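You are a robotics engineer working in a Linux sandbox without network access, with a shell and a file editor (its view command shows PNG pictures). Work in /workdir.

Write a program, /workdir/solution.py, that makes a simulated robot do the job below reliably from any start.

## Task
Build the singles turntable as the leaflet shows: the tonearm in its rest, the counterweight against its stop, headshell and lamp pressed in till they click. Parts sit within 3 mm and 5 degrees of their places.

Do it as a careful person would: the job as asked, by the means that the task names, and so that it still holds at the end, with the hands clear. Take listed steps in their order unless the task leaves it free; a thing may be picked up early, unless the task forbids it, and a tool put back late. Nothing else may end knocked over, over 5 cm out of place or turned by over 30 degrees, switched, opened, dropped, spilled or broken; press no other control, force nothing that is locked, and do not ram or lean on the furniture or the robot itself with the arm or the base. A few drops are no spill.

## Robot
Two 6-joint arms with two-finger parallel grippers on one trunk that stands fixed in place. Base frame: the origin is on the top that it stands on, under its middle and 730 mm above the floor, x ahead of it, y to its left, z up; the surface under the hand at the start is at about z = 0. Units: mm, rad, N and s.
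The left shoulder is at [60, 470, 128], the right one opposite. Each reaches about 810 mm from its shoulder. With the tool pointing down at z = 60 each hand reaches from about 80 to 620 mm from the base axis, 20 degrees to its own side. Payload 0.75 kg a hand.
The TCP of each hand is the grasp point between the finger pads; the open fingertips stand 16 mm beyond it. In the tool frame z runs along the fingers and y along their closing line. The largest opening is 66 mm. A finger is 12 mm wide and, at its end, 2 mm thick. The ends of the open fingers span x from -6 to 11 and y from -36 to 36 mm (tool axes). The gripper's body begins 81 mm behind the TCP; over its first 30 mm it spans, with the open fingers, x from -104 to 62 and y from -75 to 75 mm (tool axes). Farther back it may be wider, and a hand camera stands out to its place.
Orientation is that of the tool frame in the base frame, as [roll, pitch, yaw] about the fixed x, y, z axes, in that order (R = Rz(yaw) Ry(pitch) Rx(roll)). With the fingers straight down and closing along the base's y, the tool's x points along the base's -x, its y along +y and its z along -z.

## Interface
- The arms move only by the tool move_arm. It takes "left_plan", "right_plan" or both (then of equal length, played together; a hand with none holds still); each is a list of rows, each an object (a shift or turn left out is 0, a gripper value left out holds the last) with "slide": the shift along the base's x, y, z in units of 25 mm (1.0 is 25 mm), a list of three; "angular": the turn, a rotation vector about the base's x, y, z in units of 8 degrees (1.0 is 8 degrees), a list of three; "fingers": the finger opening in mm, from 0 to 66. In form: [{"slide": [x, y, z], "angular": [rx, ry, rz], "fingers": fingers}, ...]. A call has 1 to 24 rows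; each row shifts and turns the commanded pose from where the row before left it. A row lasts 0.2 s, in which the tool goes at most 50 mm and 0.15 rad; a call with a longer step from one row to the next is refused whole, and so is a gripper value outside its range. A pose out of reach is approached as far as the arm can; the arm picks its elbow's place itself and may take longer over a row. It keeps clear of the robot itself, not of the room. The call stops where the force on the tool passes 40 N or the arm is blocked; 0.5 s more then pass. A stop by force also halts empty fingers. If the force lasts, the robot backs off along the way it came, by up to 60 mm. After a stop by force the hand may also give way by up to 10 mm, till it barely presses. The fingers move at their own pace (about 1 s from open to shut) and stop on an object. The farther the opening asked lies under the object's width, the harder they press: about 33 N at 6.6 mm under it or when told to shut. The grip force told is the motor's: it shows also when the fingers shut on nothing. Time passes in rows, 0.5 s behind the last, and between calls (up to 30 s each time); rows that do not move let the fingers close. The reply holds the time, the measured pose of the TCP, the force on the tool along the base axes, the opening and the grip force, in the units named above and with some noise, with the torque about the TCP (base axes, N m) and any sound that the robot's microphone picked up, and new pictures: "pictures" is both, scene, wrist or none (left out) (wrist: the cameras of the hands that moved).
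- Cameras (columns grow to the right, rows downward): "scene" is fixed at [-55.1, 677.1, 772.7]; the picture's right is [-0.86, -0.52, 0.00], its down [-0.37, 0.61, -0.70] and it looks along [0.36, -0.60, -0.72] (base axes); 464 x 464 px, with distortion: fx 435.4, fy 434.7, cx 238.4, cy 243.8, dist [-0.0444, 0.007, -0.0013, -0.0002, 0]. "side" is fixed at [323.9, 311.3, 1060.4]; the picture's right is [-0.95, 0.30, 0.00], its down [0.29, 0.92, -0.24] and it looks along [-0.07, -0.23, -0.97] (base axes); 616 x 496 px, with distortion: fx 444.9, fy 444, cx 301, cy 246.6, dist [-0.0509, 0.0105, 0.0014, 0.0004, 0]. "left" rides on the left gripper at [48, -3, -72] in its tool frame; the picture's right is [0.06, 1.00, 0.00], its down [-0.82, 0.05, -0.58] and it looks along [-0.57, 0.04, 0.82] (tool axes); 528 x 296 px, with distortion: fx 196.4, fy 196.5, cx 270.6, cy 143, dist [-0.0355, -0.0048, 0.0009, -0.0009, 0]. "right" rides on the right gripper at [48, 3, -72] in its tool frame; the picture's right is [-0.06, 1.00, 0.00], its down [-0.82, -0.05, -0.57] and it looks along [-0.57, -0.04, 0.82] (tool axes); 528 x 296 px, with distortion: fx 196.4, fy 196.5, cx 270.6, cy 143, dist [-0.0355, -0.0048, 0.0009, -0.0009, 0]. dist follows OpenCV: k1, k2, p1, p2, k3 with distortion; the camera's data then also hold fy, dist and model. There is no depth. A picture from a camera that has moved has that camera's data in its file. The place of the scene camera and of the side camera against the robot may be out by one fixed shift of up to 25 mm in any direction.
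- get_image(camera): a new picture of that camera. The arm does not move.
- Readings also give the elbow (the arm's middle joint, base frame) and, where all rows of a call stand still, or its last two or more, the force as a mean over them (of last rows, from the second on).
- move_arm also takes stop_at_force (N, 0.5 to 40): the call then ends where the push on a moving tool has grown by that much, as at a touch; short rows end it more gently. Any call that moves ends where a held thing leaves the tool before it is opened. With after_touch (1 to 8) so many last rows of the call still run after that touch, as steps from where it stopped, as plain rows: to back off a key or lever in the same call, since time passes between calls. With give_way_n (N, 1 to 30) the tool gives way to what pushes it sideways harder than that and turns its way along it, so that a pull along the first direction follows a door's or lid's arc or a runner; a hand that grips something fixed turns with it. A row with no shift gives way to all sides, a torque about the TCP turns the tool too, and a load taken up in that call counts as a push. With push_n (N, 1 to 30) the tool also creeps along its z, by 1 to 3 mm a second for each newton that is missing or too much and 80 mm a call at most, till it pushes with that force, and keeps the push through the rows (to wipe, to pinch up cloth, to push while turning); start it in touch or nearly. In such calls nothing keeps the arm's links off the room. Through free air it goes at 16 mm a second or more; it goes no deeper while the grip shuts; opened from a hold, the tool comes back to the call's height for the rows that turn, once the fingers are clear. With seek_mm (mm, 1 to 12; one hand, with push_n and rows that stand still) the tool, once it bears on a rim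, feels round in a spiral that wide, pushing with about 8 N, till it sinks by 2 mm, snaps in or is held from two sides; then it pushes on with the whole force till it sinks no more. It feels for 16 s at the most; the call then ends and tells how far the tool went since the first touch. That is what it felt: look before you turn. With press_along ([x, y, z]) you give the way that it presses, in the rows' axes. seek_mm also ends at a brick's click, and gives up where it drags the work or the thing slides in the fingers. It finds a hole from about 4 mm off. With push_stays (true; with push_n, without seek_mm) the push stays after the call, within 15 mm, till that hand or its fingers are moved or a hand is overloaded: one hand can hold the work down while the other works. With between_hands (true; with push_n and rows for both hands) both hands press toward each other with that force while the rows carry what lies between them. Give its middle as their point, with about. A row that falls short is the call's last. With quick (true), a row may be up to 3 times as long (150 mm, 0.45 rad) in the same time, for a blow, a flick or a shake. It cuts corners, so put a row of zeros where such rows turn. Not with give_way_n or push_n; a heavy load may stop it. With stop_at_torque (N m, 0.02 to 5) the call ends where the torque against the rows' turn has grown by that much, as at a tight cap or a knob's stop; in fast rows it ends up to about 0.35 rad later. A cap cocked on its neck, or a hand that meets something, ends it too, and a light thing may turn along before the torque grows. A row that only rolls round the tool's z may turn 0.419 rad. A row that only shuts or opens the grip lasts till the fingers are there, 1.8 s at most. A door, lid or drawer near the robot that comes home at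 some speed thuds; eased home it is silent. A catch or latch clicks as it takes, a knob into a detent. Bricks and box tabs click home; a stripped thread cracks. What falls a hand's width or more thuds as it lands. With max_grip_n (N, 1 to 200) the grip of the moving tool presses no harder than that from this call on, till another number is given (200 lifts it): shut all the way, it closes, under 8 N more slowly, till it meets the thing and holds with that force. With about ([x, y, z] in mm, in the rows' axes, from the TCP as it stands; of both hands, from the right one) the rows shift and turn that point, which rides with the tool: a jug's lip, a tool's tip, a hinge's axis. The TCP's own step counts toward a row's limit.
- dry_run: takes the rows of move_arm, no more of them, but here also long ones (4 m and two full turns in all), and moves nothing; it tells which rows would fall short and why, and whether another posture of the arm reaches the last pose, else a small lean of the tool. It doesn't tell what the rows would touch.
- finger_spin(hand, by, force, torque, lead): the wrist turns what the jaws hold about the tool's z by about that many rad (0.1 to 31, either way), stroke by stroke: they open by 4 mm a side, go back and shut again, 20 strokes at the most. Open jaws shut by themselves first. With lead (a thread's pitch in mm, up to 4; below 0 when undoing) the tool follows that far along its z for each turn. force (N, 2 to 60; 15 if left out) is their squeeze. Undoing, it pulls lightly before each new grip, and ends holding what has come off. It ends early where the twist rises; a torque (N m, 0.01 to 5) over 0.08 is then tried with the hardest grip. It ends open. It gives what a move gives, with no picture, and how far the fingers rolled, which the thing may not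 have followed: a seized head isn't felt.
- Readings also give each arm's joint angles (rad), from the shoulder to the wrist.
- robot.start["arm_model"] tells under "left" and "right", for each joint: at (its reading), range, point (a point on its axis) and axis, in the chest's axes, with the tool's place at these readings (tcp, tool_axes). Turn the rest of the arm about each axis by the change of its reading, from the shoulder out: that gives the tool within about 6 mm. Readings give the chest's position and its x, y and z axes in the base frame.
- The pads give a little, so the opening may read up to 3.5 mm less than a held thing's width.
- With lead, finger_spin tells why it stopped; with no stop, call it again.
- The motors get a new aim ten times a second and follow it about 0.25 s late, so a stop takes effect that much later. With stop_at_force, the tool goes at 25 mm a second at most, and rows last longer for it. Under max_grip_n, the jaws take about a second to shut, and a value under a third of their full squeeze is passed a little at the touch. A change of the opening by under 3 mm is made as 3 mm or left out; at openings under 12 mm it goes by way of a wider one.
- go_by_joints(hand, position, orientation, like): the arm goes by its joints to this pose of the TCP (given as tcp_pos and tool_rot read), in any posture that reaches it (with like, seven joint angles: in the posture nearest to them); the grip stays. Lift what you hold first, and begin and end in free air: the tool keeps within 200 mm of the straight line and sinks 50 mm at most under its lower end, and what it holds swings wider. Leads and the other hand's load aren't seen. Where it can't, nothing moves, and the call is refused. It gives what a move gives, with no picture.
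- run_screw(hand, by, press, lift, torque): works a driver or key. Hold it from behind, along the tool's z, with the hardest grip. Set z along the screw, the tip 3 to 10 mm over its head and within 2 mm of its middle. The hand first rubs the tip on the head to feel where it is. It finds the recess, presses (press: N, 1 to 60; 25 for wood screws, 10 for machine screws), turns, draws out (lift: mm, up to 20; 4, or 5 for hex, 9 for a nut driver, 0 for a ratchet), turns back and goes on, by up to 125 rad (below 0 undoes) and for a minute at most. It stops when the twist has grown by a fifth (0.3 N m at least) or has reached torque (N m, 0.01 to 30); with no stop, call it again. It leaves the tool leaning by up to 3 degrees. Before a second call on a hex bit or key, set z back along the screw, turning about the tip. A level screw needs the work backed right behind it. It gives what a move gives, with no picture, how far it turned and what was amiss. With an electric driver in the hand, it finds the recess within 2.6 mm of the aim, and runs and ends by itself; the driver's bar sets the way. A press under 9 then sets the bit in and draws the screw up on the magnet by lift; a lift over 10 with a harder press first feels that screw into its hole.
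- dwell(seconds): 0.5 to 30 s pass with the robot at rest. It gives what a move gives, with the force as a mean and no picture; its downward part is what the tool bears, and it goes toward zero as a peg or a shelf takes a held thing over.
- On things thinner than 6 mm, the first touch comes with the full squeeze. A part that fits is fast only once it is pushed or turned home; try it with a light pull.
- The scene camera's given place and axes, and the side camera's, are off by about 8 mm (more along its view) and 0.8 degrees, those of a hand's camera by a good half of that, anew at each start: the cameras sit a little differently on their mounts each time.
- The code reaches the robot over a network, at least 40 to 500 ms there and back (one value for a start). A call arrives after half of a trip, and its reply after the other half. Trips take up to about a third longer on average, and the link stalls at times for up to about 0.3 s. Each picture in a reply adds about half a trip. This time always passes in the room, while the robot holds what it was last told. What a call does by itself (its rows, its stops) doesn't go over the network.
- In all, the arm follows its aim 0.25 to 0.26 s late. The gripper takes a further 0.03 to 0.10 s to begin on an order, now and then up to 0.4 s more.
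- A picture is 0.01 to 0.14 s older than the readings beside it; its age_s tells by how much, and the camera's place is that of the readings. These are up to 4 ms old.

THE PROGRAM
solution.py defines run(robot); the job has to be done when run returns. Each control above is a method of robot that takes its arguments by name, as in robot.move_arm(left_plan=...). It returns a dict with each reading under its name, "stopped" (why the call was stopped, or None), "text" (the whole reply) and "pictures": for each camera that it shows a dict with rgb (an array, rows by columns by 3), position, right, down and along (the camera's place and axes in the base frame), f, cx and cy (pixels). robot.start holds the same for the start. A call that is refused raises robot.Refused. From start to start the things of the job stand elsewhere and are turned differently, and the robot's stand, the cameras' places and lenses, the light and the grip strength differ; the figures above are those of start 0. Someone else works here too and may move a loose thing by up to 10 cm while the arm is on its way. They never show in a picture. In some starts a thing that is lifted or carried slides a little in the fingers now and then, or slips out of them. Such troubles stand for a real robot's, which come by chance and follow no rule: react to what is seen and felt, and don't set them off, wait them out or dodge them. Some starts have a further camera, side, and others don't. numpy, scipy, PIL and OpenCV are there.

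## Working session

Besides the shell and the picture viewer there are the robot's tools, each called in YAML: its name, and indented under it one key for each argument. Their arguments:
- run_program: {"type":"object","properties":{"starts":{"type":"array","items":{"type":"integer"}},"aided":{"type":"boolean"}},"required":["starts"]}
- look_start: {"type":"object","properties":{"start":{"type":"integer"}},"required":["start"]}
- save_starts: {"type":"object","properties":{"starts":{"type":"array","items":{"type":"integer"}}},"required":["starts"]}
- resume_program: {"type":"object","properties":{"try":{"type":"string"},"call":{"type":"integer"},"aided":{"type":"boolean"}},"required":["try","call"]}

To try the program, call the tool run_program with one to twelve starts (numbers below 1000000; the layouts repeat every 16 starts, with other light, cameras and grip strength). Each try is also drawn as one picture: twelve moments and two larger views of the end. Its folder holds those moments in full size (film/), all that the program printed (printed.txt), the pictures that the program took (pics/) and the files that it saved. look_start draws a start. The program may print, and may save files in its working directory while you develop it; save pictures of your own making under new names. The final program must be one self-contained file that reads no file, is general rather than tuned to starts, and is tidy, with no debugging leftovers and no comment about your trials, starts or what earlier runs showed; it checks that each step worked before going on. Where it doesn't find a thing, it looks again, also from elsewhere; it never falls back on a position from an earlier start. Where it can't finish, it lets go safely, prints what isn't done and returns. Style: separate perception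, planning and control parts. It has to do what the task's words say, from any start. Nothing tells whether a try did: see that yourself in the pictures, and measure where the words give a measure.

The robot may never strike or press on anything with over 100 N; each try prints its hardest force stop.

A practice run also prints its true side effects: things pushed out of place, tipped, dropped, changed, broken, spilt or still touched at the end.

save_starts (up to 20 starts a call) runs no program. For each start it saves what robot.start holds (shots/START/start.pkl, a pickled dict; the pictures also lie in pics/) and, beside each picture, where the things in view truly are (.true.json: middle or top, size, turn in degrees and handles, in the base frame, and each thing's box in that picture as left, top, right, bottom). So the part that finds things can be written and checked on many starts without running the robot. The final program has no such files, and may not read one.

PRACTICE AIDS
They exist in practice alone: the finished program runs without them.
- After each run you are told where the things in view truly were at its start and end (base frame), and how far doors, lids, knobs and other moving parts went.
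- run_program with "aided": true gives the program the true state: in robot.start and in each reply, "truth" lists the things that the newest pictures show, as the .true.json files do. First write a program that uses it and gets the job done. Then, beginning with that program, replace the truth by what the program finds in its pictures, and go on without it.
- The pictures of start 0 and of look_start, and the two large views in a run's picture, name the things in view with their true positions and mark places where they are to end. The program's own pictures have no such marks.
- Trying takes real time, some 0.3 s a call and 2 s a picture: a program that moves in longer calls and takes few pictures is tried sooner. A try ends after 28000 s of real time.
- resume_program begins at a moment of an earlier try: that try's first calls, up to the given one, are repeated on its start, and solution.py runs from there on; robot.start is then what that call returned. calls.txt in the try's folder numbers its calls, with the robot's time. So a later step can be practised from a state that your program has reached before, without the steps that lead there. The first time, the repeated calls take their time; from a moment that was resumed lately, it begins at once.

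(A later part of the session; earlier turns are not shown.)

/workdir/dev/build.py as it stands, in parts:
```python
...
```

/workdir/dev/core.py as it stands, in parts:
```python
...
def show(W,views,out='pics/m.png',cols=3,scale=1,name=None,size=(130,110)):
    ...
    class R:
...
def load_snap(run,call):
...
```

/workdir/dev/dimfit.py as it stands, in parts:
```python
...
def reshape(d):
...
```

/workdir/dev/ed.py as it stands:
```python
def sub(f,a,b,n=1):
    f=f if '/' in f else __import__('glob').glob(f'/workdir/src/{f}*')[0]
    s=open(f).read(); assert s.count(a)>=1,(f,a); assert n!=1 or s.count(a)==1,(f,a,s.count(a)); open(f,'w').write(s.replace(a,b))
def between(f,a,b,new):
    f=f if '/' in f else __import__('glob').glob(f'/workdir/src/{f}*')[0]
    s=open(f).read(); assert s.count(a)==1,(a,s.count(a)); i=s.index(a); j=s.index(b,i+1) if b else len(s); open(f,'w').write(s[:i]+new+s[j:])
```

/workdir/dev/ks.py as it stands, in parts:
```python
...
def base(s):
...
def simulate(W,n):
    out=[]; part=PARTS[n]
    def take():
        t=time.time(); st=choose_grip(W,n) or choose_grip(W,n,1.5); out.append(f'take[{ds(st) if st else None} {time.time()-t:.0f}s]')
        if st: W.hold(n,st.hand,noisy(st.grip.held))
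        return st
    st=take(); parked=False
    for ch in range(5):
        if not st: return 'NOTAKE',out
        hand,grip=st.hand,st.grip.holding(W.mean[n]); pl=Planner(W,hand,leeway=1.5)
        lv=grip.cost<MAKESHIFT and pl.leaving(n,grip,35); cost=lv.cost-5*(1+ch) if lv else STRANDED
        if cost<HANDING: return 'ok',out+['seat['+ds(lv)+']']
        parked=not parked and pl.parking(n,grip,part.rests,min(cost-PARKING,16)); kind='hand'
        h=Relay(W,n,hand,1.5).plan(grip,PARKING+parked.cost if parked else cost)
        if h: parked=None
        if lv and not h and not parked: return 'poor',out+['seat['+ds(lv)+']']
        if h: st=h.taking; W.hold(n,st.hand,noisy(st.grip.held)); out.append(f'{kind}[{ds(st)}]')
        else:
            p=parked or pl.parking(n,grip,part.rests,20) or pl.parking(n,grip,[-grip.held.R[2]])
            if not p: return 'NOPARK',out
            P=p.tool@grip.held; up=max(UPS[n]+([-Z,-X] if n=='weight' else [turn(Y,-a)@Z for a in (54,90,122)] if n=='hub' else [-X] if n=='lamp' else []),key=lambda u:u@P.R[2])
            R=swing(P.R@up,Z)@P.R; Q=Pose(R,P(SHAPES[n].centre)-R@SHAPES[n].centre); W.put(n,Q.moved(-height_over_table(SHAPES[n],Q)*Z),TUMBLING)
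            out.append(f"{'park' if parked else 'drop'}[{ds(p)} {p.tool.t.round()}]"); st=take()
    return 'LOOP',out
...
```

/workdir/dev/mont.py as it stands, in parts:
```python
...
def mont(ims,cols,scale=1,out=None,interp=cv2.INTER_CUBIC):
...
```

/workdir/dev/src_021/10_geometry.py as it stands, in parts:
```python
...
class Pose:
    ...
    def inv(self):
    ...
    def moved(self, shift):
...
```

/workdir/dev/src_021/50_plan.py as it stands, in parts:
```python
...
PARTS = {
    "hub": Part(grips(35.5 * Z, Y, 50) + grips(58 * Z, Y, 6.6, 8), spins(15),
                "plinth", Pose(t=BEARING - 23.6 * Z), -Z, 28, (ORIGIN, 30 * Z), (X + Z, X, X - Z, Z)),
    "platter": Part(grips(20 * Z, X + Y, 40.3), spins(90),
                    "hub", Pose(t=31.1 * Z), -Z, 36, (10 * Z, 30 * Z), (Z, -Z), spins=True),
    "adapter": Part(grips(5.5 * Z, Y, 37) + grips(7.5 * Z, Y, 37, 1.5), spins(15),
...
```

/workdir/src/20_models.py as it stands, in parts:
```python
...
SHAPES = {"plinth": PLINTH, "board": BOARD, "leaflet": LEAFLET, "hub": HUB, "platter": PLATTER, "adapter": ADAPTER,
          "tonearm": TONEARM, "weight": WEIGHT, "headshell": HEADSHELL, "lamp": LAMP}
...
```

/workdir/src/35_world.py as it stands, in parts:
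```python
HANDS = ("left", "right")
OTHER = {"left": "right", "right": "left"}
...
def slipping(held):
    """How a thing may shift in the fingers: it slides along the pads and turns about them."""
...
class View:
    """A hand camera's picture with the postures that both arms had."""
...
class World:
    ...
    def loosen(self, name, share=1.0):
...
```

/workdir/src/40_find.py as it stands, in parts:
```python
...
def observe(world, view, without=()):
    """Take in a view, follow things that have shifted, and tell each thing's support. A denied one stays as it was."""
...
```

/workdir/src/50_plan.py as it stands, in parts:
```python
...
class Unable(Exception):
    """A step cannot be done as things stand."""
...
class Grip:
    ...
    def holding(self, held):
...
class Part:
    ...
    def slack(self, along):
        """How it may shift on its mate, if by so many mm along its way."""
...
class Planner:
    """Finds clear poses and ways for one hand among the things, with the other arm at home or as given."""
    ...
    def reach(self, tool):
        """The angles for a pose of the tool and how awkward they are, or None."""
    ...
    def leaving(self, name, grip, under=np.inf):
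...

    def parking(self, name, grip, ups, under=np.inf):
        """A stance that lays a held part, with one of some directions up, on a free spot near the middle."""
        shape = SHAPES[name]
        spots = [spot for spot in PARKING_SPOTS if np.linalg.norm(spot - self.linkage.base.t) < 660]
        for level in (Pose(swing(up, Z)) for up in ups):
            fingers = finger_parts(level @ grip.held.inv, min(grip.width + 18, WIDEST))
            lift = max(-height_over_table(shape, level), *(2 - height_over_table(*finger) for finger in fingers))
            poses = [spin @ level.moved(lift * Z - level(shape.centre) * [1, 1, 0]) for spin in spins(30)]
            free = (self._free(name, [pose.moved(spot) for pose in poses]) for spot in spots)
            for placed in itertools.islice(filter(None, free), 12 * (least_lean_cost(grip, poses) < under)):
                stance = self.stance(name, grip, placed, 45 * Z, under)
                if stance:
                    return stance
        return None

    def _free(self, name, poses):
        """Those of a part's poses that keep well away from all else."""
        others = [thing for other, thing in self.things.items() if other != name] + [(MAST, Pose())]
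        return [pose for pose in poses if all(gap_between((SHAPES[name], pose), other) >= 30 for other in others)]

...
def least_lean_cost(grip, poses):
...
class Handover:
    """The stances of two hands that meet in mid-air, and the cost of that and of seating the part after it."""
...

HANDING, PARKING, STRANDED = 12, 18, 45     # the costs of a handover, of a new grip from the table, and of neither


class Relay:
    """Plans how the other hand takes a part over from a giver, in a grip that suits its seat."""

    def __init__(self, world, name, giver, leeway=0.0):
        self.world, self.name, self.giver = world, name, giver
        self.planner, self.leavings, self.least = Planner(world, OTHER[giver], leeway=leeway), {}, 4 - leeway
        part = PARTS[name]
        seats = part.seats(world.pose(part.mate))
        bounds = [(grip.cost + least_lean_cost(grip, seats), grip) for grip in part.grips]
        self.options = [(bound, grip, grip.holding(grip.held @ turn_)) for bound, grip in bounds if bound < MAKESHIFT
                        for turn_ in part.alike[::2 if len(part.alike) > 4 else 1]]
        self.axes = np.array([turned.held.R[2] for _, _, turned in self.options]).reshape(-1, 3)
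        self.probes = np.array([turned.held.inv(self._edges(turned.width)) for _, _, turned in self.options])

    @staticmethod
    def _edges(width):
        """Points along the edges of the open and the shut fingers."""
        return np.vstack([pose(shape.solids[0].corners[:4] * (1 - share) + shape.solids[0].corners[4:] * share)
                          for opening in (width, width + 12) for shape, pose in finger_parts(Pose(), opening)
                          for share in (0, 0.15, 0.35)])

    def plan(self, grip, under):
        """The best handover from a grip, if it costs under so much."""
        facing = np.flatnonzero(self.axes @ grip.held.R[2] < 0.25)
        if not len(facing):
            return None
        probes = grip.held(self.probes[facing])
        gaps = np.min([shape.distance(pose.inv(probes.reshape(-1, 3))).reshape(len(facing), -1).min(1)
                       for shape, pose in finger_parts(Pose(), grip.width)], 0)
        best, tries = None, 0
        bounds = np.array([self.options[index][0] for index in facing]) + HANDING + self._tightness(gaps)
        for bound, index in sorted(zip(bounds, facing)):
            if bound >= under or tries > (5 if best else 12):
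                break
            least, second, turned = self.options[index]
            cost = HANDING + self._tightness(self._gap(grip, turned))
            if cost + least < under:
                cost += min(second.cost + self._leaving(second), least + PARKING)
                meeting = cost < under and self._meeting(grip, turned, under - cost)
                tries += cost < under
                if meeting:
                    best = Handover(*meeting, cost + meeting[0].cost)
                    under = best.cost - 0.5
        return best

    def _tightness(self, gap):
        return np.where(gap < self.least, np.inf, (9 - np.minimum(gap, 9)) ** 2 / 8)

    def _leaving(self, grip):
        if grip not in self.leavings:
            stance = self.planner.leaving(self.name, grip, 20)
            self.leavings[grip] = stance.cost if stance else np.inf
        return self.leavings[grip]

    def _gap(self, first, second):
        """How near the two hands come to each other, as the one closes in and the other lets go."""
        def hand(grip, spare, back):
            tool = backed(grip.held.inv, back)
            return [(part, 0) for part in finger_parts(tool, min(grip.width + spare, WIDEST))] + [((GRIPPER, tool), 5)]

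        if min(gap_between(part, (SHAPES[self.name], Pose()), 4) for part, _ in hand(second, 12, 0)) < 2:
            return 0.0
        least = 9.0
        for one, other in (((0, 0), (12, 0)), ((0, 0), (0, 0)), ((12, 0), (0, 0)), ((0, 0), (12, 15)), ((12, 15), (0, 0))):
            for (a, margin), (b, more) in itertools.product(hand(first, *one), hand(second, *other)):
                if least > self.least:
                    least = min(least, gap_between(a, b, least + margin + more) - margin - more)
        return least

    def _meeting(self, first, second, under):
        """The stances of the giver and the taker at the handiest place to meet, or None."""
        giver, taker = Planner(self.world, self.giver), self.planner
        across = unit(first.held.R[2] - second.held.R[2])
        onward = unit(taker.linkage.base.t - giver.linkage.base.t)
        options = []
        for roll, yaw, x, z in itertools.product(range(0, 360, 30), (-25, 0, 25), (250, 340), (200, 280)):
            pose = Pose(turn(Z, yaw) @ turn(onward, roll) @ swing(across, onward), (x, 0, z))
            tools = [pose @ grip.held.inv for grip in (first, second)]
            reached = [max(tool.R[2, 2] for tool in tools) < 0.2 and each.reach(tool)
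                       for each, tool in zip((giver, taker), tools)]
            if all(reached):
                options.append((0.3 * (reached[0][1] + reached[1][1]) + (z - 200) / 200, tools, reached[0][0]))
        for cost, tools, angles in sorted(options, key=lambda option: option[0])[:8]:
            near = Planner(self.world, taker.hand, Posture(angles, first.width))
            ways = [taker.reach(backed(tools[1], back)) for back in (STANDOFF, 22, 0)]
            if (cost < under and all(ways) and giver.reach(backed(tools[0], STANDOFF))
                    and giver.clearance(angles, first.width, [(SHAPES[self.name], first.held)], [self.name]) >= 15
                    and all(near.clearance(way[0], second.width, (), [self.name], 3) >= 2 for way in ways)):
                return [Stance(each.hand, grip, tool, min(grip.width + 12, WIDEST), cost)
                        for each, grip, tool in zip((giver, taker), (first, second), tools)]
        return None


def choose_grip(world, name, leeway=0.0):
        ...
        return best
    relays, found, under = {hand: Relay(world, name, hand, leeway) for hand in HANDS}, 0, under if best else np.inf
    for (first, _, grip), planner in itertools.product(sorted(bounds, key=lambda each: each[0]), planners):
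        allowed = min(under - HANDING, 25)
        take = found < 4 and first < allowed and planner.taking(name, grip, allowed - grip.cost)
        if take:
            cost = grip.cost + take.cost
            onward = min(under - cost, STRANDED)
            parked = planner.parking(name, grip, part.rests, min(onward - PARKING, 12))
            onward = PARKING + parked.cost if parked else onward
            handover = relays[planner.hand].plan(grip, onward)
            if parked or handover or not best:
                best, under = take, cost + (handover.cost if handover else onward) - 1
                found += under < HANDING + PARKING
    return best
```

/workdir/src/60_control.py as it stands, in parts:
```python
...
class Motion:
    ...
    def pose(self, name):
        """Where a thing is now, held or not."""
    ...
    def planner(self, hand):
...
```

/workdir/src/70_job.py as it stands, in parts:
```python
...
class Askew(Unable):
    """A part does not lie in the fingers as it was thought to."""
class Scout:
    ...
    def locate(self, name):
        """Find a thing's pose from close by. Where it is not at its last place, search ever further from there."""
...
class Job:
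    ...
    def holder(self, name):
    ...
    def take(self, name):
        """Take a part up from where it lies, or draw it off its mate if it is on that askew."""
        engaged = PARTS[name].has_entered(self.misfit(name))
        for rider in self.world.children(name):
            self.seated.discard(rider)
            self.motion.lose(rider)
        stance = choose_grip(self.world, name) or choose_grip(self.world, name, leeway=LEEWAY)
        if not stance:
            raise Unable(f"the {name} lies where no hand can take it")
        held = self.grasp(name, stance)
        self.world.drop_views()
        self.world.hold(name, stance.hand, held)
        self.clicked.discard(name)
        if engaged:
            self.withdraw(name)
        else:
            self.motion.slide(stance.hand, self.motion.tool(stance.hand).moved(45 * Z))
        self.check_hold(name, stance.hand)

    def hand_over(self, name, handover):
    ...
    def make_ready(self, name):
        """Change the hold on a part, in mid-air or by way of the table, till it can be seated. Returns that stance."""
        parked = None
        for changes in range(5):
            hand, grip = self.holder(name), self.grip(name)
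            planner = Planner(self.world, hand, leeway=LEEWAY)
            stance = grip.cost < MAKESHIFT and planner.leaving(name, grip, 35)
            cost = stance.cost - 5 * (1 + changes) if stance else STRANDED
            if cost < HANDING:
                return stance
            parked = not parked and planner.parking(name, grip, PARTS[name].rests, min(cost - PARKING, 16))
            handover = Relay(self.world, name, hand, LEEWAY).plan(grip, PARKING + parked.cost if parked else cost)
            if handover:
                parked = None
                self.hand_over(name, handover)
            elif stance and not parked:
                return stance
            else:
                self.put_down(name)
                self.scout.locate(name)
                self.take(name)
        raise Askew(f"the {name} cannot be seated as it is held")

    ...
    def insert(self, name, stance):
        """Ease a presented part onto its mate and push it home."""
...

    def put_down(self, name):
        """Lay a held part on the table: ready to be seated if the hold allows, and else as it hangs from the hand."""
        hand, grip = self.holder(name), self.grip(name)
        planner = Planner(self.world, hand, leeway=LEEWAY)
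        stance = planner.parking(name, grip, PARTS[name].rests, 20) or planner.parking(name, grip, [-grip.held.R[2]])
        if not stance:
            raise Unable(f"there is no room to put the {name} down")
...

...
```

```bash
cd /workdir && export OMP_NUM_THREADS=1 OPENBLAS_NUM_THREADS=1 && python - <<'E'
import sys; sys.path.insert(0,'dev')
from ed import *
f='50'
between(f,'class Relay:','''    @staticmethod
    def _edges''','''class Relay:
    """Plans how the other hand takes a part over from a giver: to seat it, to lay it ready, or to hand it back."""

    def __init__(self, world, name, giver, leeway=0.0, may_return=False):
        self.world, self.name, self.giver, self.least = world, name, giver, 4 - leeway
        self.planner, self.onward = Planner(world, OTHER[giver], leeway=leeway), {}
        self.back = may_return and Relay(world, name, OTHER[giver])
        part = PARTS[name]
        seats = part.seats(world.pose(part.mate))
        bounds = [(grip.cost + least_lean_cost(grip, seats), grip) for grip in part.grips]
        self.options = [(bound if bound < MAKESHIFT else HANDING + grip.cost % MAKESHIFT, grip, grip.holding(grip.held @ turn_))
                        for bound, grip in bounds if bound < MAKESHIFT or may_return and grip.cost >= MAKESHIFT
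                        for turn_ in part.alike[::2 if len(part.alike) > 4 else 1]]
        self.axes = np.array([turned.held.R[2] for _, _, turned in self.options]).reshape(-1, 3)
        self.probes = np.array([turned.held.inv(self._edges(turned.width)) for _, _, turned in self.options])

''')
between(f,'''        best, tries = None, 0
        bounds''','''    def _tightness''','''        best, tries = None, 0
        bounds = np.array([self.options[index][0] for index in facing]) + HANDING + self._tightness(gaps)
        for bound, index in sorted(zip(bounds, facing)):
            if bound >= under or tries > (8 if best else 16):
                break
            least, second, turned = self.options[index]
            cost = HANDING + self._tightness(self._gap(grip, turned))
            if cost + least < under:
                cost += self._onward(second, least)
                meeting = cost < under and self._meeting(grip, turned, under - cost)
                tries += cost < under or second.cost >= MAKESHIFT
                if meeting:
                    best = Handover(*meeting, cost + meeting[0].cost)
                    under = best.cost - 0.5
        return best

''')
between(f,'    def _leaving(','    def _gap(','''    def _onward(self, grip, least):
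        """The cost of getting the part from one of the taker's grips to its seat."""
        if grip not in self.onward and grip.cost < MAKESHIFT:
            stance = self.planner.leaving(self.name, grip, PARKING)
            self.onward[grip] = grip.cost + stance.cost if stance else least + PARKING + 4
        elif grip not in self.onward:
            handover = self.back.plan(grip, HANDING + 8)
            self.onward[grip] = least - HANDING + handover.cost if handover else np.inf
        return self.onward[grip]

''')
sub(f,'def parking(self, name, grip, ups, under=np.inf):','def parking(self, name, grip, ups, under=np.inf, room=30):')
sub(f,'self._free(name, [pose.moved(spot) for pose in poses])','self._free(name, [pose.moved(spot) for pose in poses], room)')
sub(f,'''def _free(self, name, poses):
        """Those of a part's poses that keep well away from all else."""''','''def _free(self, name, poses, room):
        """Those of a part's poses that keep so far away from all else."""''')
sub(f,'other) >= 30 for','other, room) >= room for')
f='70'
sub(f,"Relay(self.world, name, hand, LEEWAY).plan","Relay(self.world, name, hand, LEEWAY, may_return=True).plan")
sub(f,'''        stance = planner.parking(name, grip, PARTS[name].rests, 20) or planner.parking(name, grip, [-grip.held.R[2]])
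''','''        stance = (planner.parking(name, grip, PARTS[name].rests, 16) or planner.parking(name, grip, hanging, room=90)
                  or planner.parking(name, grip, hanging, room=15))
''')
sub(f,'''        planner = Planner(self.world, hand, leeway=LEEWAY)
        stance = (planner''','''        planner, hanging = Planner(self.world, hand, leeway=LEEWAY), [-grip.held.R[2]]
        stance = (planner''')
sub('dev/ks.py',"Relay(W,n,hand,1.5)","Relay(W,n,hand,1.5,True)")
sub('dev/ks.py',"pl.parking(n,grip,part.rests,20) or pl.parking(n,grip,[-grip.held.R[2]])","pl.parking(n,grip,part.rests,16) or pl.parking(n,grip,[-grip.held.R[2]],room=90) or pl.parking(n,grip,[-grip.held.R[2]],room=15)")
E
(timeout 570 python dev/ks.py 1 40 tonearm,headshell > /tmp/k1.txt 2>&1 &) ; timeout 570 python dev/ks.py 4 40 headshell > /tmp/k2.txt 2>&1; cat /tmp/k1.txt /tmp/k2.txt | cut -d' ' -f1 | sort | uniq -c;  cat /tmp/k1.txt /tmp/k2.txt | grep -E "^[^o]|drop" | cut -c1-260
```

```text
      7 LOOP
      5 NOTAKE
     58 ok
      2 poor
poor 2 7 tonearm 1 [416. -69.  14.] 1s take[r w25.8 d11 l20 c1.2 1s] seat[r w25.8 d11 l71 c19.5]
LOOP 3 10 headshell 1 [ 403. -276.   28.] 34s take[r w18 d8 l0 c1.0 9s] drop[r w18 d8 l0 c4.3 [445. -37.  18.]] take[r w18 d8 l0 c3.7 9s] drop[r w18 d8 l0 c3.3 [442. -54.  18.]] take[r w18 d8 l0 c2.7 1s] drop[r w18 d8 l0 c4.3 [445. -35.  18.]] take[r w18 d8 l0
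LOOP 5 6 headshell 2 [ 469. -242.    9.] 20s take[r w54 d11 l10 c0.5 3s] hand[l w18 d4 l50 c0.4] park[l w18 d4 l4 c1.7 [262. 230.  19.]] take[l w18 d8 l0 c0.3 2s] drop[l w18 d8 l3 c0.0 [262. 231.  22.]] take[l w18 d8 l0 c0.3 2s] park[l w18 d8 l1 c0.6 [262. 229
NOTAKE 7 12 headshell 3 [198. 242.   9.] 1s take[None 1s]
ok 15 1 headshell 3 [ 138. -357.    9.] 5s take[r w54 d11 l30 c8.7 3s] drop[r w54 d11 l0 c0.0 [ 263. -495.   27.]] take[r w54 d11 l10 c0.4 1s] hand[l w18 d4 l50 c0.3] seat[l w18 d4 l1 c0.2]
poor 26 9 tonearm 1 [269. -85.  60.] 2s take[r w25.8 d11 l20 c3.0 2s] seat[r w25.8 d11 l72 c20.9]
LOOP 0 11 headshell 0 [304. 235.  11.] 24s take[l w18 d8 l0 c0.5 3s] park[l w18 d8 l4 c2.1 [445.  53.  19.]] take[l w18 d8 l0 c1.9 3s] drop[l w18 d8 l4 c1.5 [445.  55.  20.]] take[l w18 d8 l0 c1.9 3s] park[l w18 d8 l2 c2.0 [445.  52.  19.]] take[l w18 d8 l0 c1
ok 1 15 headshell 1 [ 188. -256.   28.] 19s take[r w18 d8 l0 c1.1 5s] drop[r w18 d8 l0 c2.3 [392.  -2.  20.]] take[l w54 d11 l0 c5.4 10s] hand[r w18 d4 l89 c1.8] seat[r w18 d4 l3 c0.1]
NOTAKE 3 14 headshell 3 [244.  12.  55.] 2s take[None 2s]
LOOP 6 11 headshell 2 [ 133. -214.    9.] 20s take[r w54 d11 l10 c1.0 2s] hand[l w18 d4 l49 c0.4] park[l w18 d4 l6 c2.4 [445.  49.  19.]] take[l w18 d8 l0 c1.9 3s] drop[l w18 d8 l0 c1.7 [445.  54.  21.]] take[l w18 d8 l0 c1.9 3s] park[l w18 d8 l2 c1.4 [445.  5
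LOOP 11 10 headshell 3 [ 289. -310.   25.] 23s take[r w54 d11 l10 c1.2 6s] hand[l w18 d4 l50 c0.3] park[l w18 d4 l2 c1.7 [445. 139.  19.]] take[l w18 d8 l0 c0.3 2s] drop[l w18 d8 l0 c0.3 [445. 141.  20.]] take[l w18 d8 l0 c0.3 2s] park[l w18 d8 l2 c1.5 [445. 1
ok 17 11 headshell 1 [ 441. -288.   12.] 15s take[r w18 d8 l0 c1.1 3s] drop[r w18 d8 l0 c2.1 [437. -48.  19.]] take[r w18 d8 l0 c2.7 3s] drop[r w18 d8 l0 c2.2 [444. -53.  19.]] take[r w18 d8 l0 c2.6 6s] hand[l w54 d4 l49 c0.1] hand[r w18 d4 l51 c0.3] seat[r w1
LOOP 18 6 headshell 2 [ 150. -216.    9.] 21s take[r w54 d11 l10 c0.5 4s] hand[l w18 d4 l50 c0.4] park[l w18 d4 l2 c1.7 [264. 228.  18.]] take[l w18 d8 l0 c0.3 2s] drop[l w18 d8 l4 c0.2 [262. 230.  20.]] take[l w18 d8 l0 c0.3 2s] park[l w18 d8 l4 c0.3 [263. 22
NOTAKE 25 3 headshell 1 [ 146. -394.   12.] 2s take[None 2s]
NOTAKE 28 9 headshell 0 [312. -19.  56.] 4s take[None 4s]
ok 33 7 headshell 1 [ 330. -374.   12.] 17s take[r w18 d8 l0 c2.4 2s] drop[r w18 d8 l0 c1.7 [ 454. -447.   18.]] take[r w54 d13 l0 c0.5 12s] hand[l w18 d4 l90 c1.9] seat[l w18 d4 l3 c0.4]
NOTAKE 36 9 headshell 0 [415. -15.  11.] 3s take[None 3s]
LOOP 39 0 headshell 3 [ 318. -314.   25.] 20s take[r w54 d11 l10 c0.3 2s] hand[l w18 d4 l51 c0.3] park[l w18 d4 l1 c3.3 [445.  51.  18.]] take[l w18 d8 l0 c1.9 3s] drop[l w18 d8 l1 c1.9 [445.  54.  20.]] take[l w18 d8 l0 c1.9 3s] park[l w18 d8 l4 c1.4 [445.  5
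```

```bash
cd /workdir && export OMP_NUM_THREADS=1 OPENBLAS_NUM_THREADS=1 && python - <<'E'
import sys; sys.path.insert(0,'dev')
from ed import *
f='50'
between(f,'class Relay:','''    @staticmethod
    def _edges''','''def seating_grips(world, name):
    """The grips that suit a part's seat, each after the least that it can cost there, the cheapest first."""
    seats = PARTS[name].seats(world.pose(PARTS[name].mate))
    bounds = [(grip.cost + least_lean_cost(grip, seats), grip) for grip in PARTS[name].grips]
    return sorted((pair for pair in bounds if pair[0] < MAKESHIFT), key=lambda pair: pair[0])


class Relay:
    """Plans how a part gets from a giver's grip into one that seats it: by way of the other hand, or of the table."""

    def __init__(self, world, name, giver, leeway=0.0):
        self.world, self.name, self.least, self.onward = world, name, 4 - leeway, {}
        self.giver, self.taker = (Planner(world, hand, leeway=leeway) for hand in (giver, OTHER[giver]))
        part, options = PARTS[name], seating_grips(world, name)
        self.seaters = [planner.hand for planner in (self.giver, self.taker)
                        if any(planner.leaving(name, grip, 12) for _, grip in options[:24])]
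        self.detour = np.inf
        if self.seaters == [giver]:
            self.back = Relay(world, name, OTHER[giver])
            self.detour = PARKING + 4 if any(self.back.parking(grip, 12) for _, grip in options[:2]) else np.inf
            options += [(HANDING + grip.cost - MAKESHIFT, grip) for grip in part.grips if grip.cost >= MAKESHIFT]
        self.options = [(bound, grip, grip.holding(grip.held @ turn_)) for bound, grip in options
                        for turn_ in part.alike[::2 if len(part.alike) > 4 else 1]]
        self.axes = np.array([turned.held.R[2] for _, _, turned in self.options]).reshape(-1, 3)
        self.probes = np.array([turned.held.inv(self._edges(turned.width)) for _, _, turned in self.options])

    def parking(self, grip, under):
        """The giver's stance to lay the part ready for a hand that can seat it, if that costs under so much."""
        return self.giver.parking(self.name, grip, PARTS[self.name].rests, under, takers=self.seaters)

''')
sub(f,'''    def plan(self, grip, under):
        """The best handover''','''    def handover(self, grip, under):
        """The best handover''')
between(f,'    def _onward(','    def _gap(','''    def _onward(self, grip, least):
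        """The cost of getting the part from one of the taker's grips to its seat."""
        if grip not in self.onward and grip.cost < MAKESHIFT:
            stance = self.taker.leaving(self.name, grip, 20)
            self.onward[grip] = grip.cost + stance.cost if stance else least + self.detour
        elif grip not in self.onward:
            handover = self.back.handover(grip, HANDING + 8)
            self.onward[grip] = least - HANDING + handover.cost if handover else np.inf
        return self.onward[grip]

''')
sub(f,"giver, taker = Planner(self.world, self.giver), self.planner","giver, taker = self.giver, self.taker")
sub(f,'''def parking(self, name, grip, ups, under=np.inf, room=30):
        """A stance that lays a held part, with one of some directions up, on a free spot near the middle."""
        shape = SHAPES[name]
        spots = [spot for spot in PARKING_SPOTS if np.linalg.norm(spot - self.linkage.base.t) < 660]
''','''def parking(self, name, grip, ups, under=np.inf, room=30, takers=HANDS):
        """A stance that lays a held part, with one of some directions up, on a free spot within a taker's reach."""
        shape = SHAPES[name]
        spots = [spot for spot in PARKING_SPOTS if np.linalg.norm(spot - self.linkage.base.t) < 680
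                 and any(np.linalg.norm(spot - self.world.linkages[hand].base.t) < 635 for hand in takers)]
''')
sub(f,"parked = planner.parking(name, grip, part.rests, min(onward - PARKING, 12))","parked = relays[planner.hand].parking(grip, min(onward - PARKING, 12))")
sub(f,"relays[planner.hand].plan(grip, onward)","relays[planner.hand].handover(grip, onward)")
sub(f,"HANDING, PARKING, STRANDED = 12, 18, 45 ","HANDING, PARKING, STRANDED = 12, 18, 50 ")
f='70'
between(f,'''        parked = None
        for changes''','''        raise Askew(f"the {name} cannot be seated''','''        for changes in range(5):
            hand, grip = self.holder(name), self.grip(name)
            stance = grip.cost < MAKESHIFT and Planner(self.world, hand, leeway=LEEWAY).leaving(name, grip, 35)
            cost = stance.cost - 5 * (1 + changes) if stance else STRANDED
            if cost < HANDING:
                return stance
            relay = Relay(self.world, name, hand, LEEWAY)
            parking = relay.parking(grip, min(cost - PARKING, 16))
            handover = relay.handover(grip, PARKING + parking.cost + 5 * changes if parking else cost)
            if handover:
                self.hand_over(name, handover)
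            elif stance and not parking:
                return stance
            else:
                self.put_down(name, parking)
                self.scout.locate(name)
                self.take(name)
''')
between(f,'    def put_down(','''        if not stance:
            raise Unable(f"there is no room''','''    def put_down(self, name, stance=None):
        """Lay a held part on the table: as planned, else ready to be seated, else just as it hangs from the hand."""
        hand, grip = self.holder(name), self.grip(name)
        planner, hanging = Planner(self.world, hand, leeway=LEEWAY), [-grip.held.R[2]]
        stance = (stance or planner.parking(name, grip, PARTS[name].rests, 16, takers=[hand])
                  or planner.parking(name, grip, hanging, room=90) or planner.parking(name, grip, hanging, room=15))
''')
between('dev/ks.py','''        parked=not parked and''','''        if lv and not h''','''        rl=Relay(W,n,hand,1.5); parked=rl.parking(grip,min(cost-PARKING,16)); kind='hand'
        h=rl.handover(grip,PARKING+parked.cost+5*ch if parked else cost)
''')
sub('dev/ks.py',"pl.parking(n,grip,part.rests,16) or","pl.parking(n,grip,part.rests,16,takers=[hand]) or")
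E
(timeout 570 python dev/ks.py 1 40 tonearm,headshell > /tmp/k1.txt 2>&1 &) ; timeout 570 python dev/ks.py 4 40 headshell > /tmp/k2.txt 2>&1; cat /tmp/k1.txt /tmp/k2.txt | cut -d' ' -f1 | sort | uniq -c;  cat /tmp/k1.txt /tmp/k2.txt | grep -E "^[^o]|drop" | cut -c1-260
```

```text
      1 ok
      1 LOOP
      7 NOTAKE
     75 ok
      1 poorgrep: (standard input): binary file matches
```

```bash
cd /workdir && export OMP_NUM_THREADS=1 OPENBLAS_NUM_THREADS=1; pkill -f ks.py; cat /tmp/k1.txt /tmp/k2.txt | tr -d '\0' | grep -a -E "^[^o]|drop" | cut -c1-260; (timeout 500 python dev/ks.py 5 20 adapter,lamp > /tmp/k3.txt 2>&1 &) ; timeout 500 python dev/ks.py 6 30 hub,weight,platter > /tmp/k4.txt 2>&1; cat /tmp/k3.txt /tmp/k4.txt | cut -d' ' -f1 | sort | uniq -c;  cat /tmp/k3.txt /tmp/k4.txt | grep -a -E "^[^o]|drop|hand.*hand|[5-9][0-9]s take" | cut -c1-260
```

```text
poor 2 7 tonearm 1 [416. -69.  14.] 2s take[r w25.8 d11 l20 c1.2 2s] seat[r w25.8 d11 l71 c19.5]
ok 11 0 headshell 1 [ 374. -220.   12.] 10s take[r w18 d8 l30 c10.0 3s] drop[r w18 d8 l0 c1.6 [443. -48.  24.]] take[r w16.3 d8 l0 c1.0 4s] hand[l w54 d4 l41 c0.2] hand[r w18 d4 l50 c0.3] seat[r w18 d4 l4 c0.1]
ok 15 8 headshell 3 [177. 239.   9.] 3s take[l w18.9 d8 l0 c2.6 1s] drop[l w18.9 d8 l0 c1.6 [259. 359.  18.]] take[l w54 d11 l10 c0.5 1s] hand[r w18 d4 l51 c0.4] seat[r w18 d4 l2 c0.2]
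NOTAKE 19 15 headshell 1 [272.  60.  57.] 5s take[None 5s]
ok 21 8 headshell 2 [319. -27.  55.] 3s take[r w18.9 d11 l40 c8.0 1s] drop[r w18.9 d11 l0 c0.0 [ 128. -183.   36.]] take[r w54 d11 l10 c0.7 1s] hand[l w18 d4 l51 c0.4] seat[l w18 d4 l2 c0.2]
ok 27 7 headshell 1 [ 154. -352.   12.] 15s take[r w18 d8 l0 c2.8 2s] drop[r w18 d8 l0 c1.7 [ 365. -449.   18.]] take[r w54 d13 l0 c0.4 11s] hand[l w18 d4 l90 c1.9] seat[l w18 d4 l5 c0.3]
NOTAKE 33 7 headshell 0 [335.  16.  56.] 6s take[None 6s]
ok 35 14 headshell 1 [ 142. -377.   12.] 15s take[r w16.3 d11 l20 c8.8 2s] drop[r w16.3 d11 l0 c0.0 [ 278. -495.   37.]] take[r w54 d13 l0 c0.4 10s] hand[l w18 d4 l89 c1.9] seat[l w18 d4 l1 c0.1]
ok 35 15 headshell 1 [ 423. -146.   12.] 15s take[r w18 d8 l0 c3.3 2s] drop[r w18 d8 l0 c3.8 [400.  -9.  18.]] take[l w54 d13 l0 c3.1 8s] hand[r w18 d4 l90 c2.0] seat[r w18 d4 l1 c0.1]
NOTAKE 37 9 headshell 2 [ 138. -394.    9.] 1s take[None 1s]
NOTAKE 2 9 headshell 2 [449. -22.   9.] 2s take[None 2s]
NOTAKE 3 10 headshell 3 [446. -80.   9.] 4s take[None 4s]
NOTAKE 7 14 headshell 3 [244.  12.  55.] 3s take[None 3s]
ok 17 5 headshell 1 [ 370. -192.   28.] 19s take[r w18 d8 l0 c1.2 3s] drop[r w18 d8 l0 c0.5 [ 131. -170.   19.]] take[r w54 d13 l0 c0.4 13s] hand[l w18 d4 l90 c1.9] seat[l w18 d4 l2 c0.2]
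NOTAKE 22 13 headshell 2 [302. -64.   9.] 2s take[None 2s]
ok 27 0 headshell 3 [ 459. -143.    9.] 34s take[r w54 d8 l10 c5.7 2s] drop[r w54 d8 l0 c3.2 [442. -47.  18.]] take[r w18.9 d11 l0 c1.9 16s] hand[l w54 d4 l46 c0.2] hand[r w18 d4 l90 c1.9] seat[r w18 d4 l2 c0.1]
LOOP 28 10 headshell 0 [434. 186.  11.] 89s take[l w18 d8 l0 c2.9 16s] drop[l w18 d8 l3 c1.8 [445. 139.  18.]] take[l w18 d8 l0 c0.3 14s] drop[l w18 d8 l1 c0.1 [445. 140.  21.]] take[l w18 d8 l0 c0.3 14s] drop[l w18 d8 l1 c0.1 [445. 141.  22.]] take[l w18 d8 l
ok 29 1 headshell 1 [434. -36.  57.] 16s take[r w18 d8 l20 c4.2 3s] drop[r w18 d8 l0 c0.0 [ 262. -495.   23.]] take[r w54 d13 l0 c0.4 10s] hand[l w18 d4 l90 c1.9] seat[l w18 d4 l1 c0.2]
ok 31 1 headshell 3 [421. 232.  55.] 4s take[l w18.9 d8 l0 c2.7 2s] drop[l w18.9 d8 l0 c1.4 [260. 359.  18.]] take[l w54 d11 l10 c0.5 1s] hand[r w18 d4 l52 c0.5] seat[r w18 d4 l4 c0.2]
ok 37 10 headshell 1 [ 292. -126.   57.] 20s take[r w16.3 d8 l0 c0.8 7s] drop[r w16.3 d8 l0 c0.1 [ 118. -167.   26.]] take[r w16.3 d8 l0 c0.1 9s] hand[l w54 d4 l48 c0.1] hand[r w18 d4 l52 c0.3] seat[r w18 d4 l1 c0.1]
ok 39 2 headshell 3 [ 142. -272.   25.] 3s take[r w18.9 d8 l0 c2.7 1s] drop[r w18.9 d8 l0 c1.7 [ 440. -406.   18.]] take[r w54 d11 l10 c0.6 1s] hand[l w18 d4 l49 c0.3] seat[l w18 d4 l2 c0.1]
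      1 NOTAKE
     39 ok
NOTAKE 0 10 adapter 0 [ 145. -368.   24.] 64s take[None 64s]
ok 2 1 adapter 1 [136.  60.   8.] 73s take[r w37 d11 l0 c0.2 53s] hand[l w37 d13 l89 c1.8] seat[l w37 d13 l5 c0.2]
ok 6 10 adapter 1 [ 456. -194.    8.] 59s take[r w37 d11 l0 c0.0 37s] hand[l w37 d13 l90 c1.9] seat[l w37 d13 l1 c0.8]
```

```bash
cd /workdir && export OMP_NUM_THREADS=1 OPENBLAS_NUM_THREADS=1; cat > dev/t1.py <<'E'
from core import *
ims=[]
for run,call,n in (('021_start9',45,'hub'),('021_start9',56,'hub'),('021_start3',338,'tonearm')):
    S,_=load_snap(run,call); W=S['world']
    for k in W.slack: W.slack[k]=np.sqrt(W.slack[k])
    h=W.parent[n]; W.slack[n]=slipping(W.mean[n]); v=[v for v in W.views if v.hand==h][-1]; W.loosen(n,0.25)
    v2=View(v.hand,v.picture,v.postures); t=time.time(); s=observe(W,v2)[n]; print(run,call,s,W.mean[n].t,W.mean[n].R[:,2]*57.3,f'{time.time()-t:.1f}s')
    ims+=show(W,[v2],None,scale=1)
mont(ims,3,1,'pics/m.png')
E
python dev/t1.py
```

```text
021_start9 45 Support(share=np.float64(0.6856962228476189), count=np.float64(168.53000000000003)) [37.88 -0.48 11.  ] [-57.25   0.51   2.43] 2.3s
021_start9 56 Support(share=np.float64(0.243111673336836), count=np.float64(146.05)) [ 32.25   0.   -15.55] [-49.62   0.    28.65] 1.6s
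021_start3 338 Support(share=np.float64(0.711985358949295), count=np.float64(124.17)) [ 8.97  1.23 52.51] [ -5.23  -1.81 -57.03] 1.9s
```

View /workdir/pics/m.png

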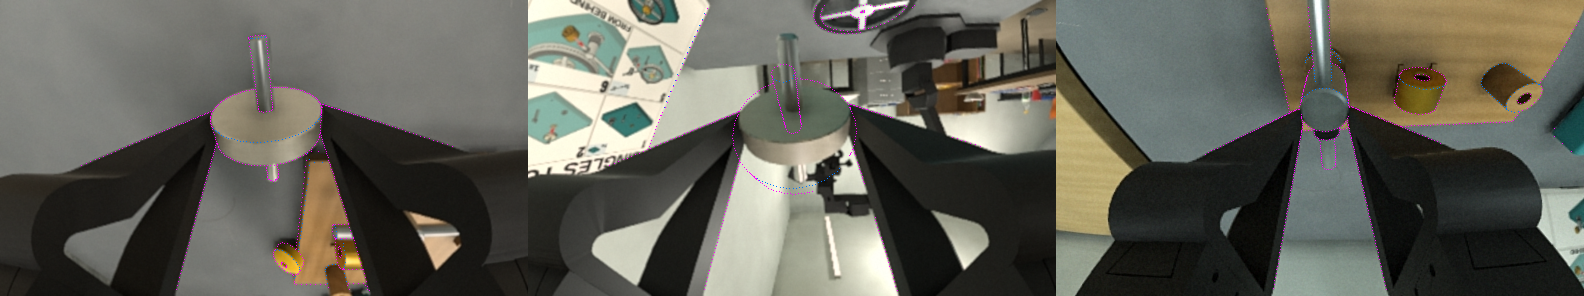

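```bash
cd /workdir && wc -l src/*.py && cat dev/cfg.json && cat dev/trace.py && cat dev/hooks.py && ls runs | tail -20
```

```text
    19 src/00_head.py
   306 src/10_geometry.py
    68 src/15_linkage.py
   158 src/20_models.py
   201 src/30_camera.py
   287 src/35_world.py
   286 src/40_find.py
   521 src/50_plan.py
   236 src/60_control.py
   439 src/70_job.py
  2521 total
{}
# dev harness: records calls, traces job steps, replays an earlier record before going live
import pickle as _pickle, traceback as _tb, time as _time, json as _json, os as _os
np.set_printoptions(precision=1,suppress=True,linewidth=220)
_TRUE={'spoked platter':'platter','spindle hub':'hub','tonearm':'tonearm','centre adapter':'adapter','counterweight':'weight','headshell':'headshell','stylus lamp':'lamp','turntable plinth':'plinth','parts board':'board','turntable leaflet':'leaflet'}
class Done(BaseException): pass
class Rec:
    def __init__(s,robot,old=None):
        s.robot=robot; s.old=old or []; s.start=old[0][2] if old else robot.start; s.Refused=robot.Refused if robot else ValueError
        s.log=[('start',{},s.start)]; s.notes=[]; s.depth=0; s.t0=_time.time(); s.truth={}; s.snaps=[]
    def __getattr__(s,n):
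        def g(**k):
            if len(s.log)<len(s.old):
                n0,k0,r=s.old[len(s.log)]
                if n0!=n or set(k0)!=set(k): raise Done(f'replay differs at {len(s.log)}: {n0} {set(k0)} / {n} {set(k)}')
            elif s.robot is None: raise Done('end of record')
            else:
                try: r=getattr(s.robot,n)(**k)
                except s.Refused as e: r=('refused',str(e))
            s.log.append((n,k,r))
            if isinstance(r,tuple): s.note('REFUSED',r[1][:200]); raise s.Refused(r[1])
            for t in r.get('truth') or []: s.truth[_TRUE.get(t['name'],t['name'])]=t
            lines=[l for l in r.get('text','').split('\n') if l and not l.startswith(('time_s','left_','right_','chest','truth','left joints','right joints','stopped in'))]
            if n!='get_image' and (lines or r.get('stopped')): s.note('>>',(r.get('stopped') or '').replace('; the commanded pose is now the measured one','').replace('stopped in ',''),' | '.join(lines)[:400])
            return r
        return g
    def note(s,*a):
        line=f'{len(s.log)-1:4d} '+' '*s.depth+' '.join(str(x) for x in a); s.notes.append(line)
        if s.robot is None and _os.environ.get('V'): print(line,flush=True)
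    def save(s):
        for n,k,r in s.log:
            if isinstance(r,dict):
                for p in r.get('pictures',{}).values(): p['rgb']=np.asarray(p['rgb'],np.uint8)
        _pickle.dump((s.log,s.notes),open('rec.pkl','wb')); open('notes.txt','w').write('\n'.join(s.notes)+'\n')
REC=None; JOB=None
def _short(v):
    if isinstance(v,Stance): return f"<{v.hand} w{v.grip.width:g} d{v.grip.spot[2]:g} lean{degrees_between(v.tool.R[:,2],-Z):.0f} op{v.opening:.0f} c{v.cost:.1f}>"
    if isinstance(v,Misfit): return f'aside {v.aside:.1f} short {v.short:.1f} tilt {v.tilt:.1f}'
    if isinstance(v,Support): return f'{v.share*100:.0f}/{v.count:.0f}'
    if isinstance(v,Handover): return _short(v.giving)+_short(v.taking)+f' c{v.cost:.1f}'
    if isinstance(v,Pose): return str(v.t)
    if isinstance(v,(float,np.floating)): return f'{v:.2f}'
    if isinstance(v,tuple): return ' '.join(map(_short,v))
    if isinstance(v,(str,int,bool,np.bool_)): return str(v)
    if isinstance(v,dict) and v and isinstance(next(iter(v.values())),Support): return ' '.join(f'{k[:4]}{s.share*100:.0f}/{s.count:.0f}'+'!'*int(s.denies) for k,s in v.items() if s.count>8 and 'finger' not in k)
    if isinstance(v,list) and v and isinstance(v[0],Sighting): return ' '.join(f'[m{f.merit:.0f} s{f.support.share:.2f}/{f.support.count:.0f} o{f.odds/max(f.pixels,1):.1f}]' for f in v[:3])
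    return ''
def _where(name):
    W=JOB.world
    if name not in W.parent: return '-'
    P=JOB.motion.pose(name); c=P(SHAPES[name].centre)
    out=f'{name} at {c} tilt {degrees_between(P.R[:,2],Z):.1f}'
    if name in REC.truth: t=REC.truth[name]; out+=f" true-est {np.array(t['centre'])-c} tilt {t['tilt']} yaw {t['yaw']}"
    return out
def _trace(owner,name,enter=False,after=None):
    f=owner[name] if isinstance(owner,dict) else getattr(owner,name,None)
    if f is None: return
    def g(*a,**k):
        label=name+' '+' '.join(x for x in a if isinstance(x,str)); t=_time.time()
        if enter: REC.note(label,f'({_time.time()-REC.t0:.0f}s)'); REC.depth+=1
        try: r=f(*a,**k)
        except Unable as e:
            if not hasattr(e,'noted'): e.noted=1; REC.note('UNABLE',label,':',e)
            raise
        except Exception:
            if name in ('fit','review','put_down','withdraw','survey'): REC.note('CRASH',_tb.format_exc()[-700:].replace('\n',' / '))
            raise
        finally: REC.depth-=enter
        extra=after(a,r) if after else ''
        if not enter or _short(r) or extra: REC.note('='+label,_short(r),extra,f'{_time.time()-t:.0f}s' if _time.time()-t>5 and not enter else '')
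        return r
    if isinstance(owner,dict): owner[name]=g
    else: setattr(owner,name,g)
def _held(a,r):
    W=JOB.world; n=[n for n,p in W.parent.items() if p==a[1]]
    return '' if not n else f'| held {W.mean[n[0]].t} ax {W.mean[n[0]].R[:,2]*57.3} gap {JOB.arms.gap(a[1])} | '+_where(n[0])
import io as _io
class _P(_pickle.Pickler):
    def persistent_id(s,o): return o.__name__ if isinstance(o,type) and globals().get(o.__name__) is o and o.__module__==Pose.__module__ else 'REC' if o is REC else None
class _U(_pickle.Unpickler):
    def persistent_load(s,n): return globals()[n]
def snap(extra=None):
    if REC.robot is None: return
    for v in JOB.world.views: vars(v.picture).pop('all_rays',None)
    with open(f'snap{len(REC.log)-1}.pkl','wb') as f: _P(f).dump((vars(JOB),extra))
def _snapping(owner,name):
    f=getattr(owner,name)
    def g(*a,**k): snap((name,a[1:])); return f(*a,**k)
    setattr(owner,name,g)
exec(open('/workdir/dev/hooks.py').read())
_run=run
def run(robot,old=None,cfg=None):
    global REC
    cfg=cfg or (_json.load(open('/workdir/dev/cfg.json')) if robot else {})
    REC=Rec(robot,old); init=Job.__init__
    def grab(s,r):
        global JOB; JOB=s
        if not cfg.get('resume'): return init(s,r)
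        state,extra=_U(open(f"/workdir/runs/{cfg['resume']}/snap{cfg['call']}.pkl",'rb')).load(); vars(s).update(state); s.seated=set(s.seated); s.clicked=set(state.get('clicked',state.get('pressed')))
        REC.log+=[('skipped',{},{})]*cfg['call']
        if cfg.get('exec'): exec(open('/workdir/dev/'+cfg['exec']).read(),globals()); experiment(s,*extra[1])
    Job.__init__=grab
    try: _run(REC)
    except Done as e: print(e)
    except Exception: REC.note(_tb.format_exc()[-900:]); print(_tb.format_exc().strip().split('\n')[-1])
    Job.__init__=init
    if robot: REC.note('END',f'{_time.time()-REC.t0:.0f}s'); REC.save()
def _mis(a,r): return _short(JOB.misfit(a[1])) if a[1] in JOB.world.parent else ''
def _arm(a,r):
    h=a[1]; W=JOB.world; n=W.children(h)
    return f'{a[3]}N '+(_mis((0,n[0]),0) if n else str(JOB.motion.tool(h)(FINGERTIP)))+f' gap {a[0].gap(h)}'
def _push(a,r):
    h=a[1]; W=JOB.world; L=a[0].linkages[h]; d=L.pose(a[2]).step_to(L.pose(a[0].angles(h))); n=W.children(h)
    return f'{np.linalg.norm(a[3]):.0f}N off {d[:3]} {np.degrees(d[3:])} F{a[0].reply[h+"_ft_force"]} '+(_mis((0,n[0]),0) if n else '')
_trace(Scout,'survey',True); _trace(Job,'fit',True); _trace(Scout,'locate',True,lambda a,r:_where(a[1])); _trace(Scout,'look_across',True,lambda a,r:_where(a[1]))
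for _n in ('take','hand_over','put_down','poke'): _trace(Job,_n,True,lambda a,r:_where(a[1]))
_trace(Job,'grasp',True,lambda a,r:f'gap {JOB.arms.gap(a[2].hand)}'); _trace(Job,'make_ready')
for _n in ('present','insert','release'): _trace(Job,_n,True,_mis)
_trace(Job,'withdraw',False,_mis)
_trace(Job,'sits',False,lambda a,r:_mis(a,r)+' '+_where(a[1]))
for _n in ('press','seek'): _trace(Arms,_n,False,_arm)
_trace(Arms,'push',False,_push)
_trace(Scout,'look',False,_held); _trace(Motion,'home_in'); _trace(globals(),'sight'); _trace(globals(),'choose_grip'); _trace(globals(),'track')
for _n in ('fit','present'): _snapping(Job,_n)
_trace(Job,'review',True,lambda a,r:str(a[1] in JOB.seated))
013_start4
014_start4
015_start4
015_start5
016_start4
017_start2
017_start4
018_start4
019_start4
020_start2
021_start0
021_start1
021_start10
021_start11
021_start14
021_start15
021_start3
021_start5
021_start7
021_start9
```

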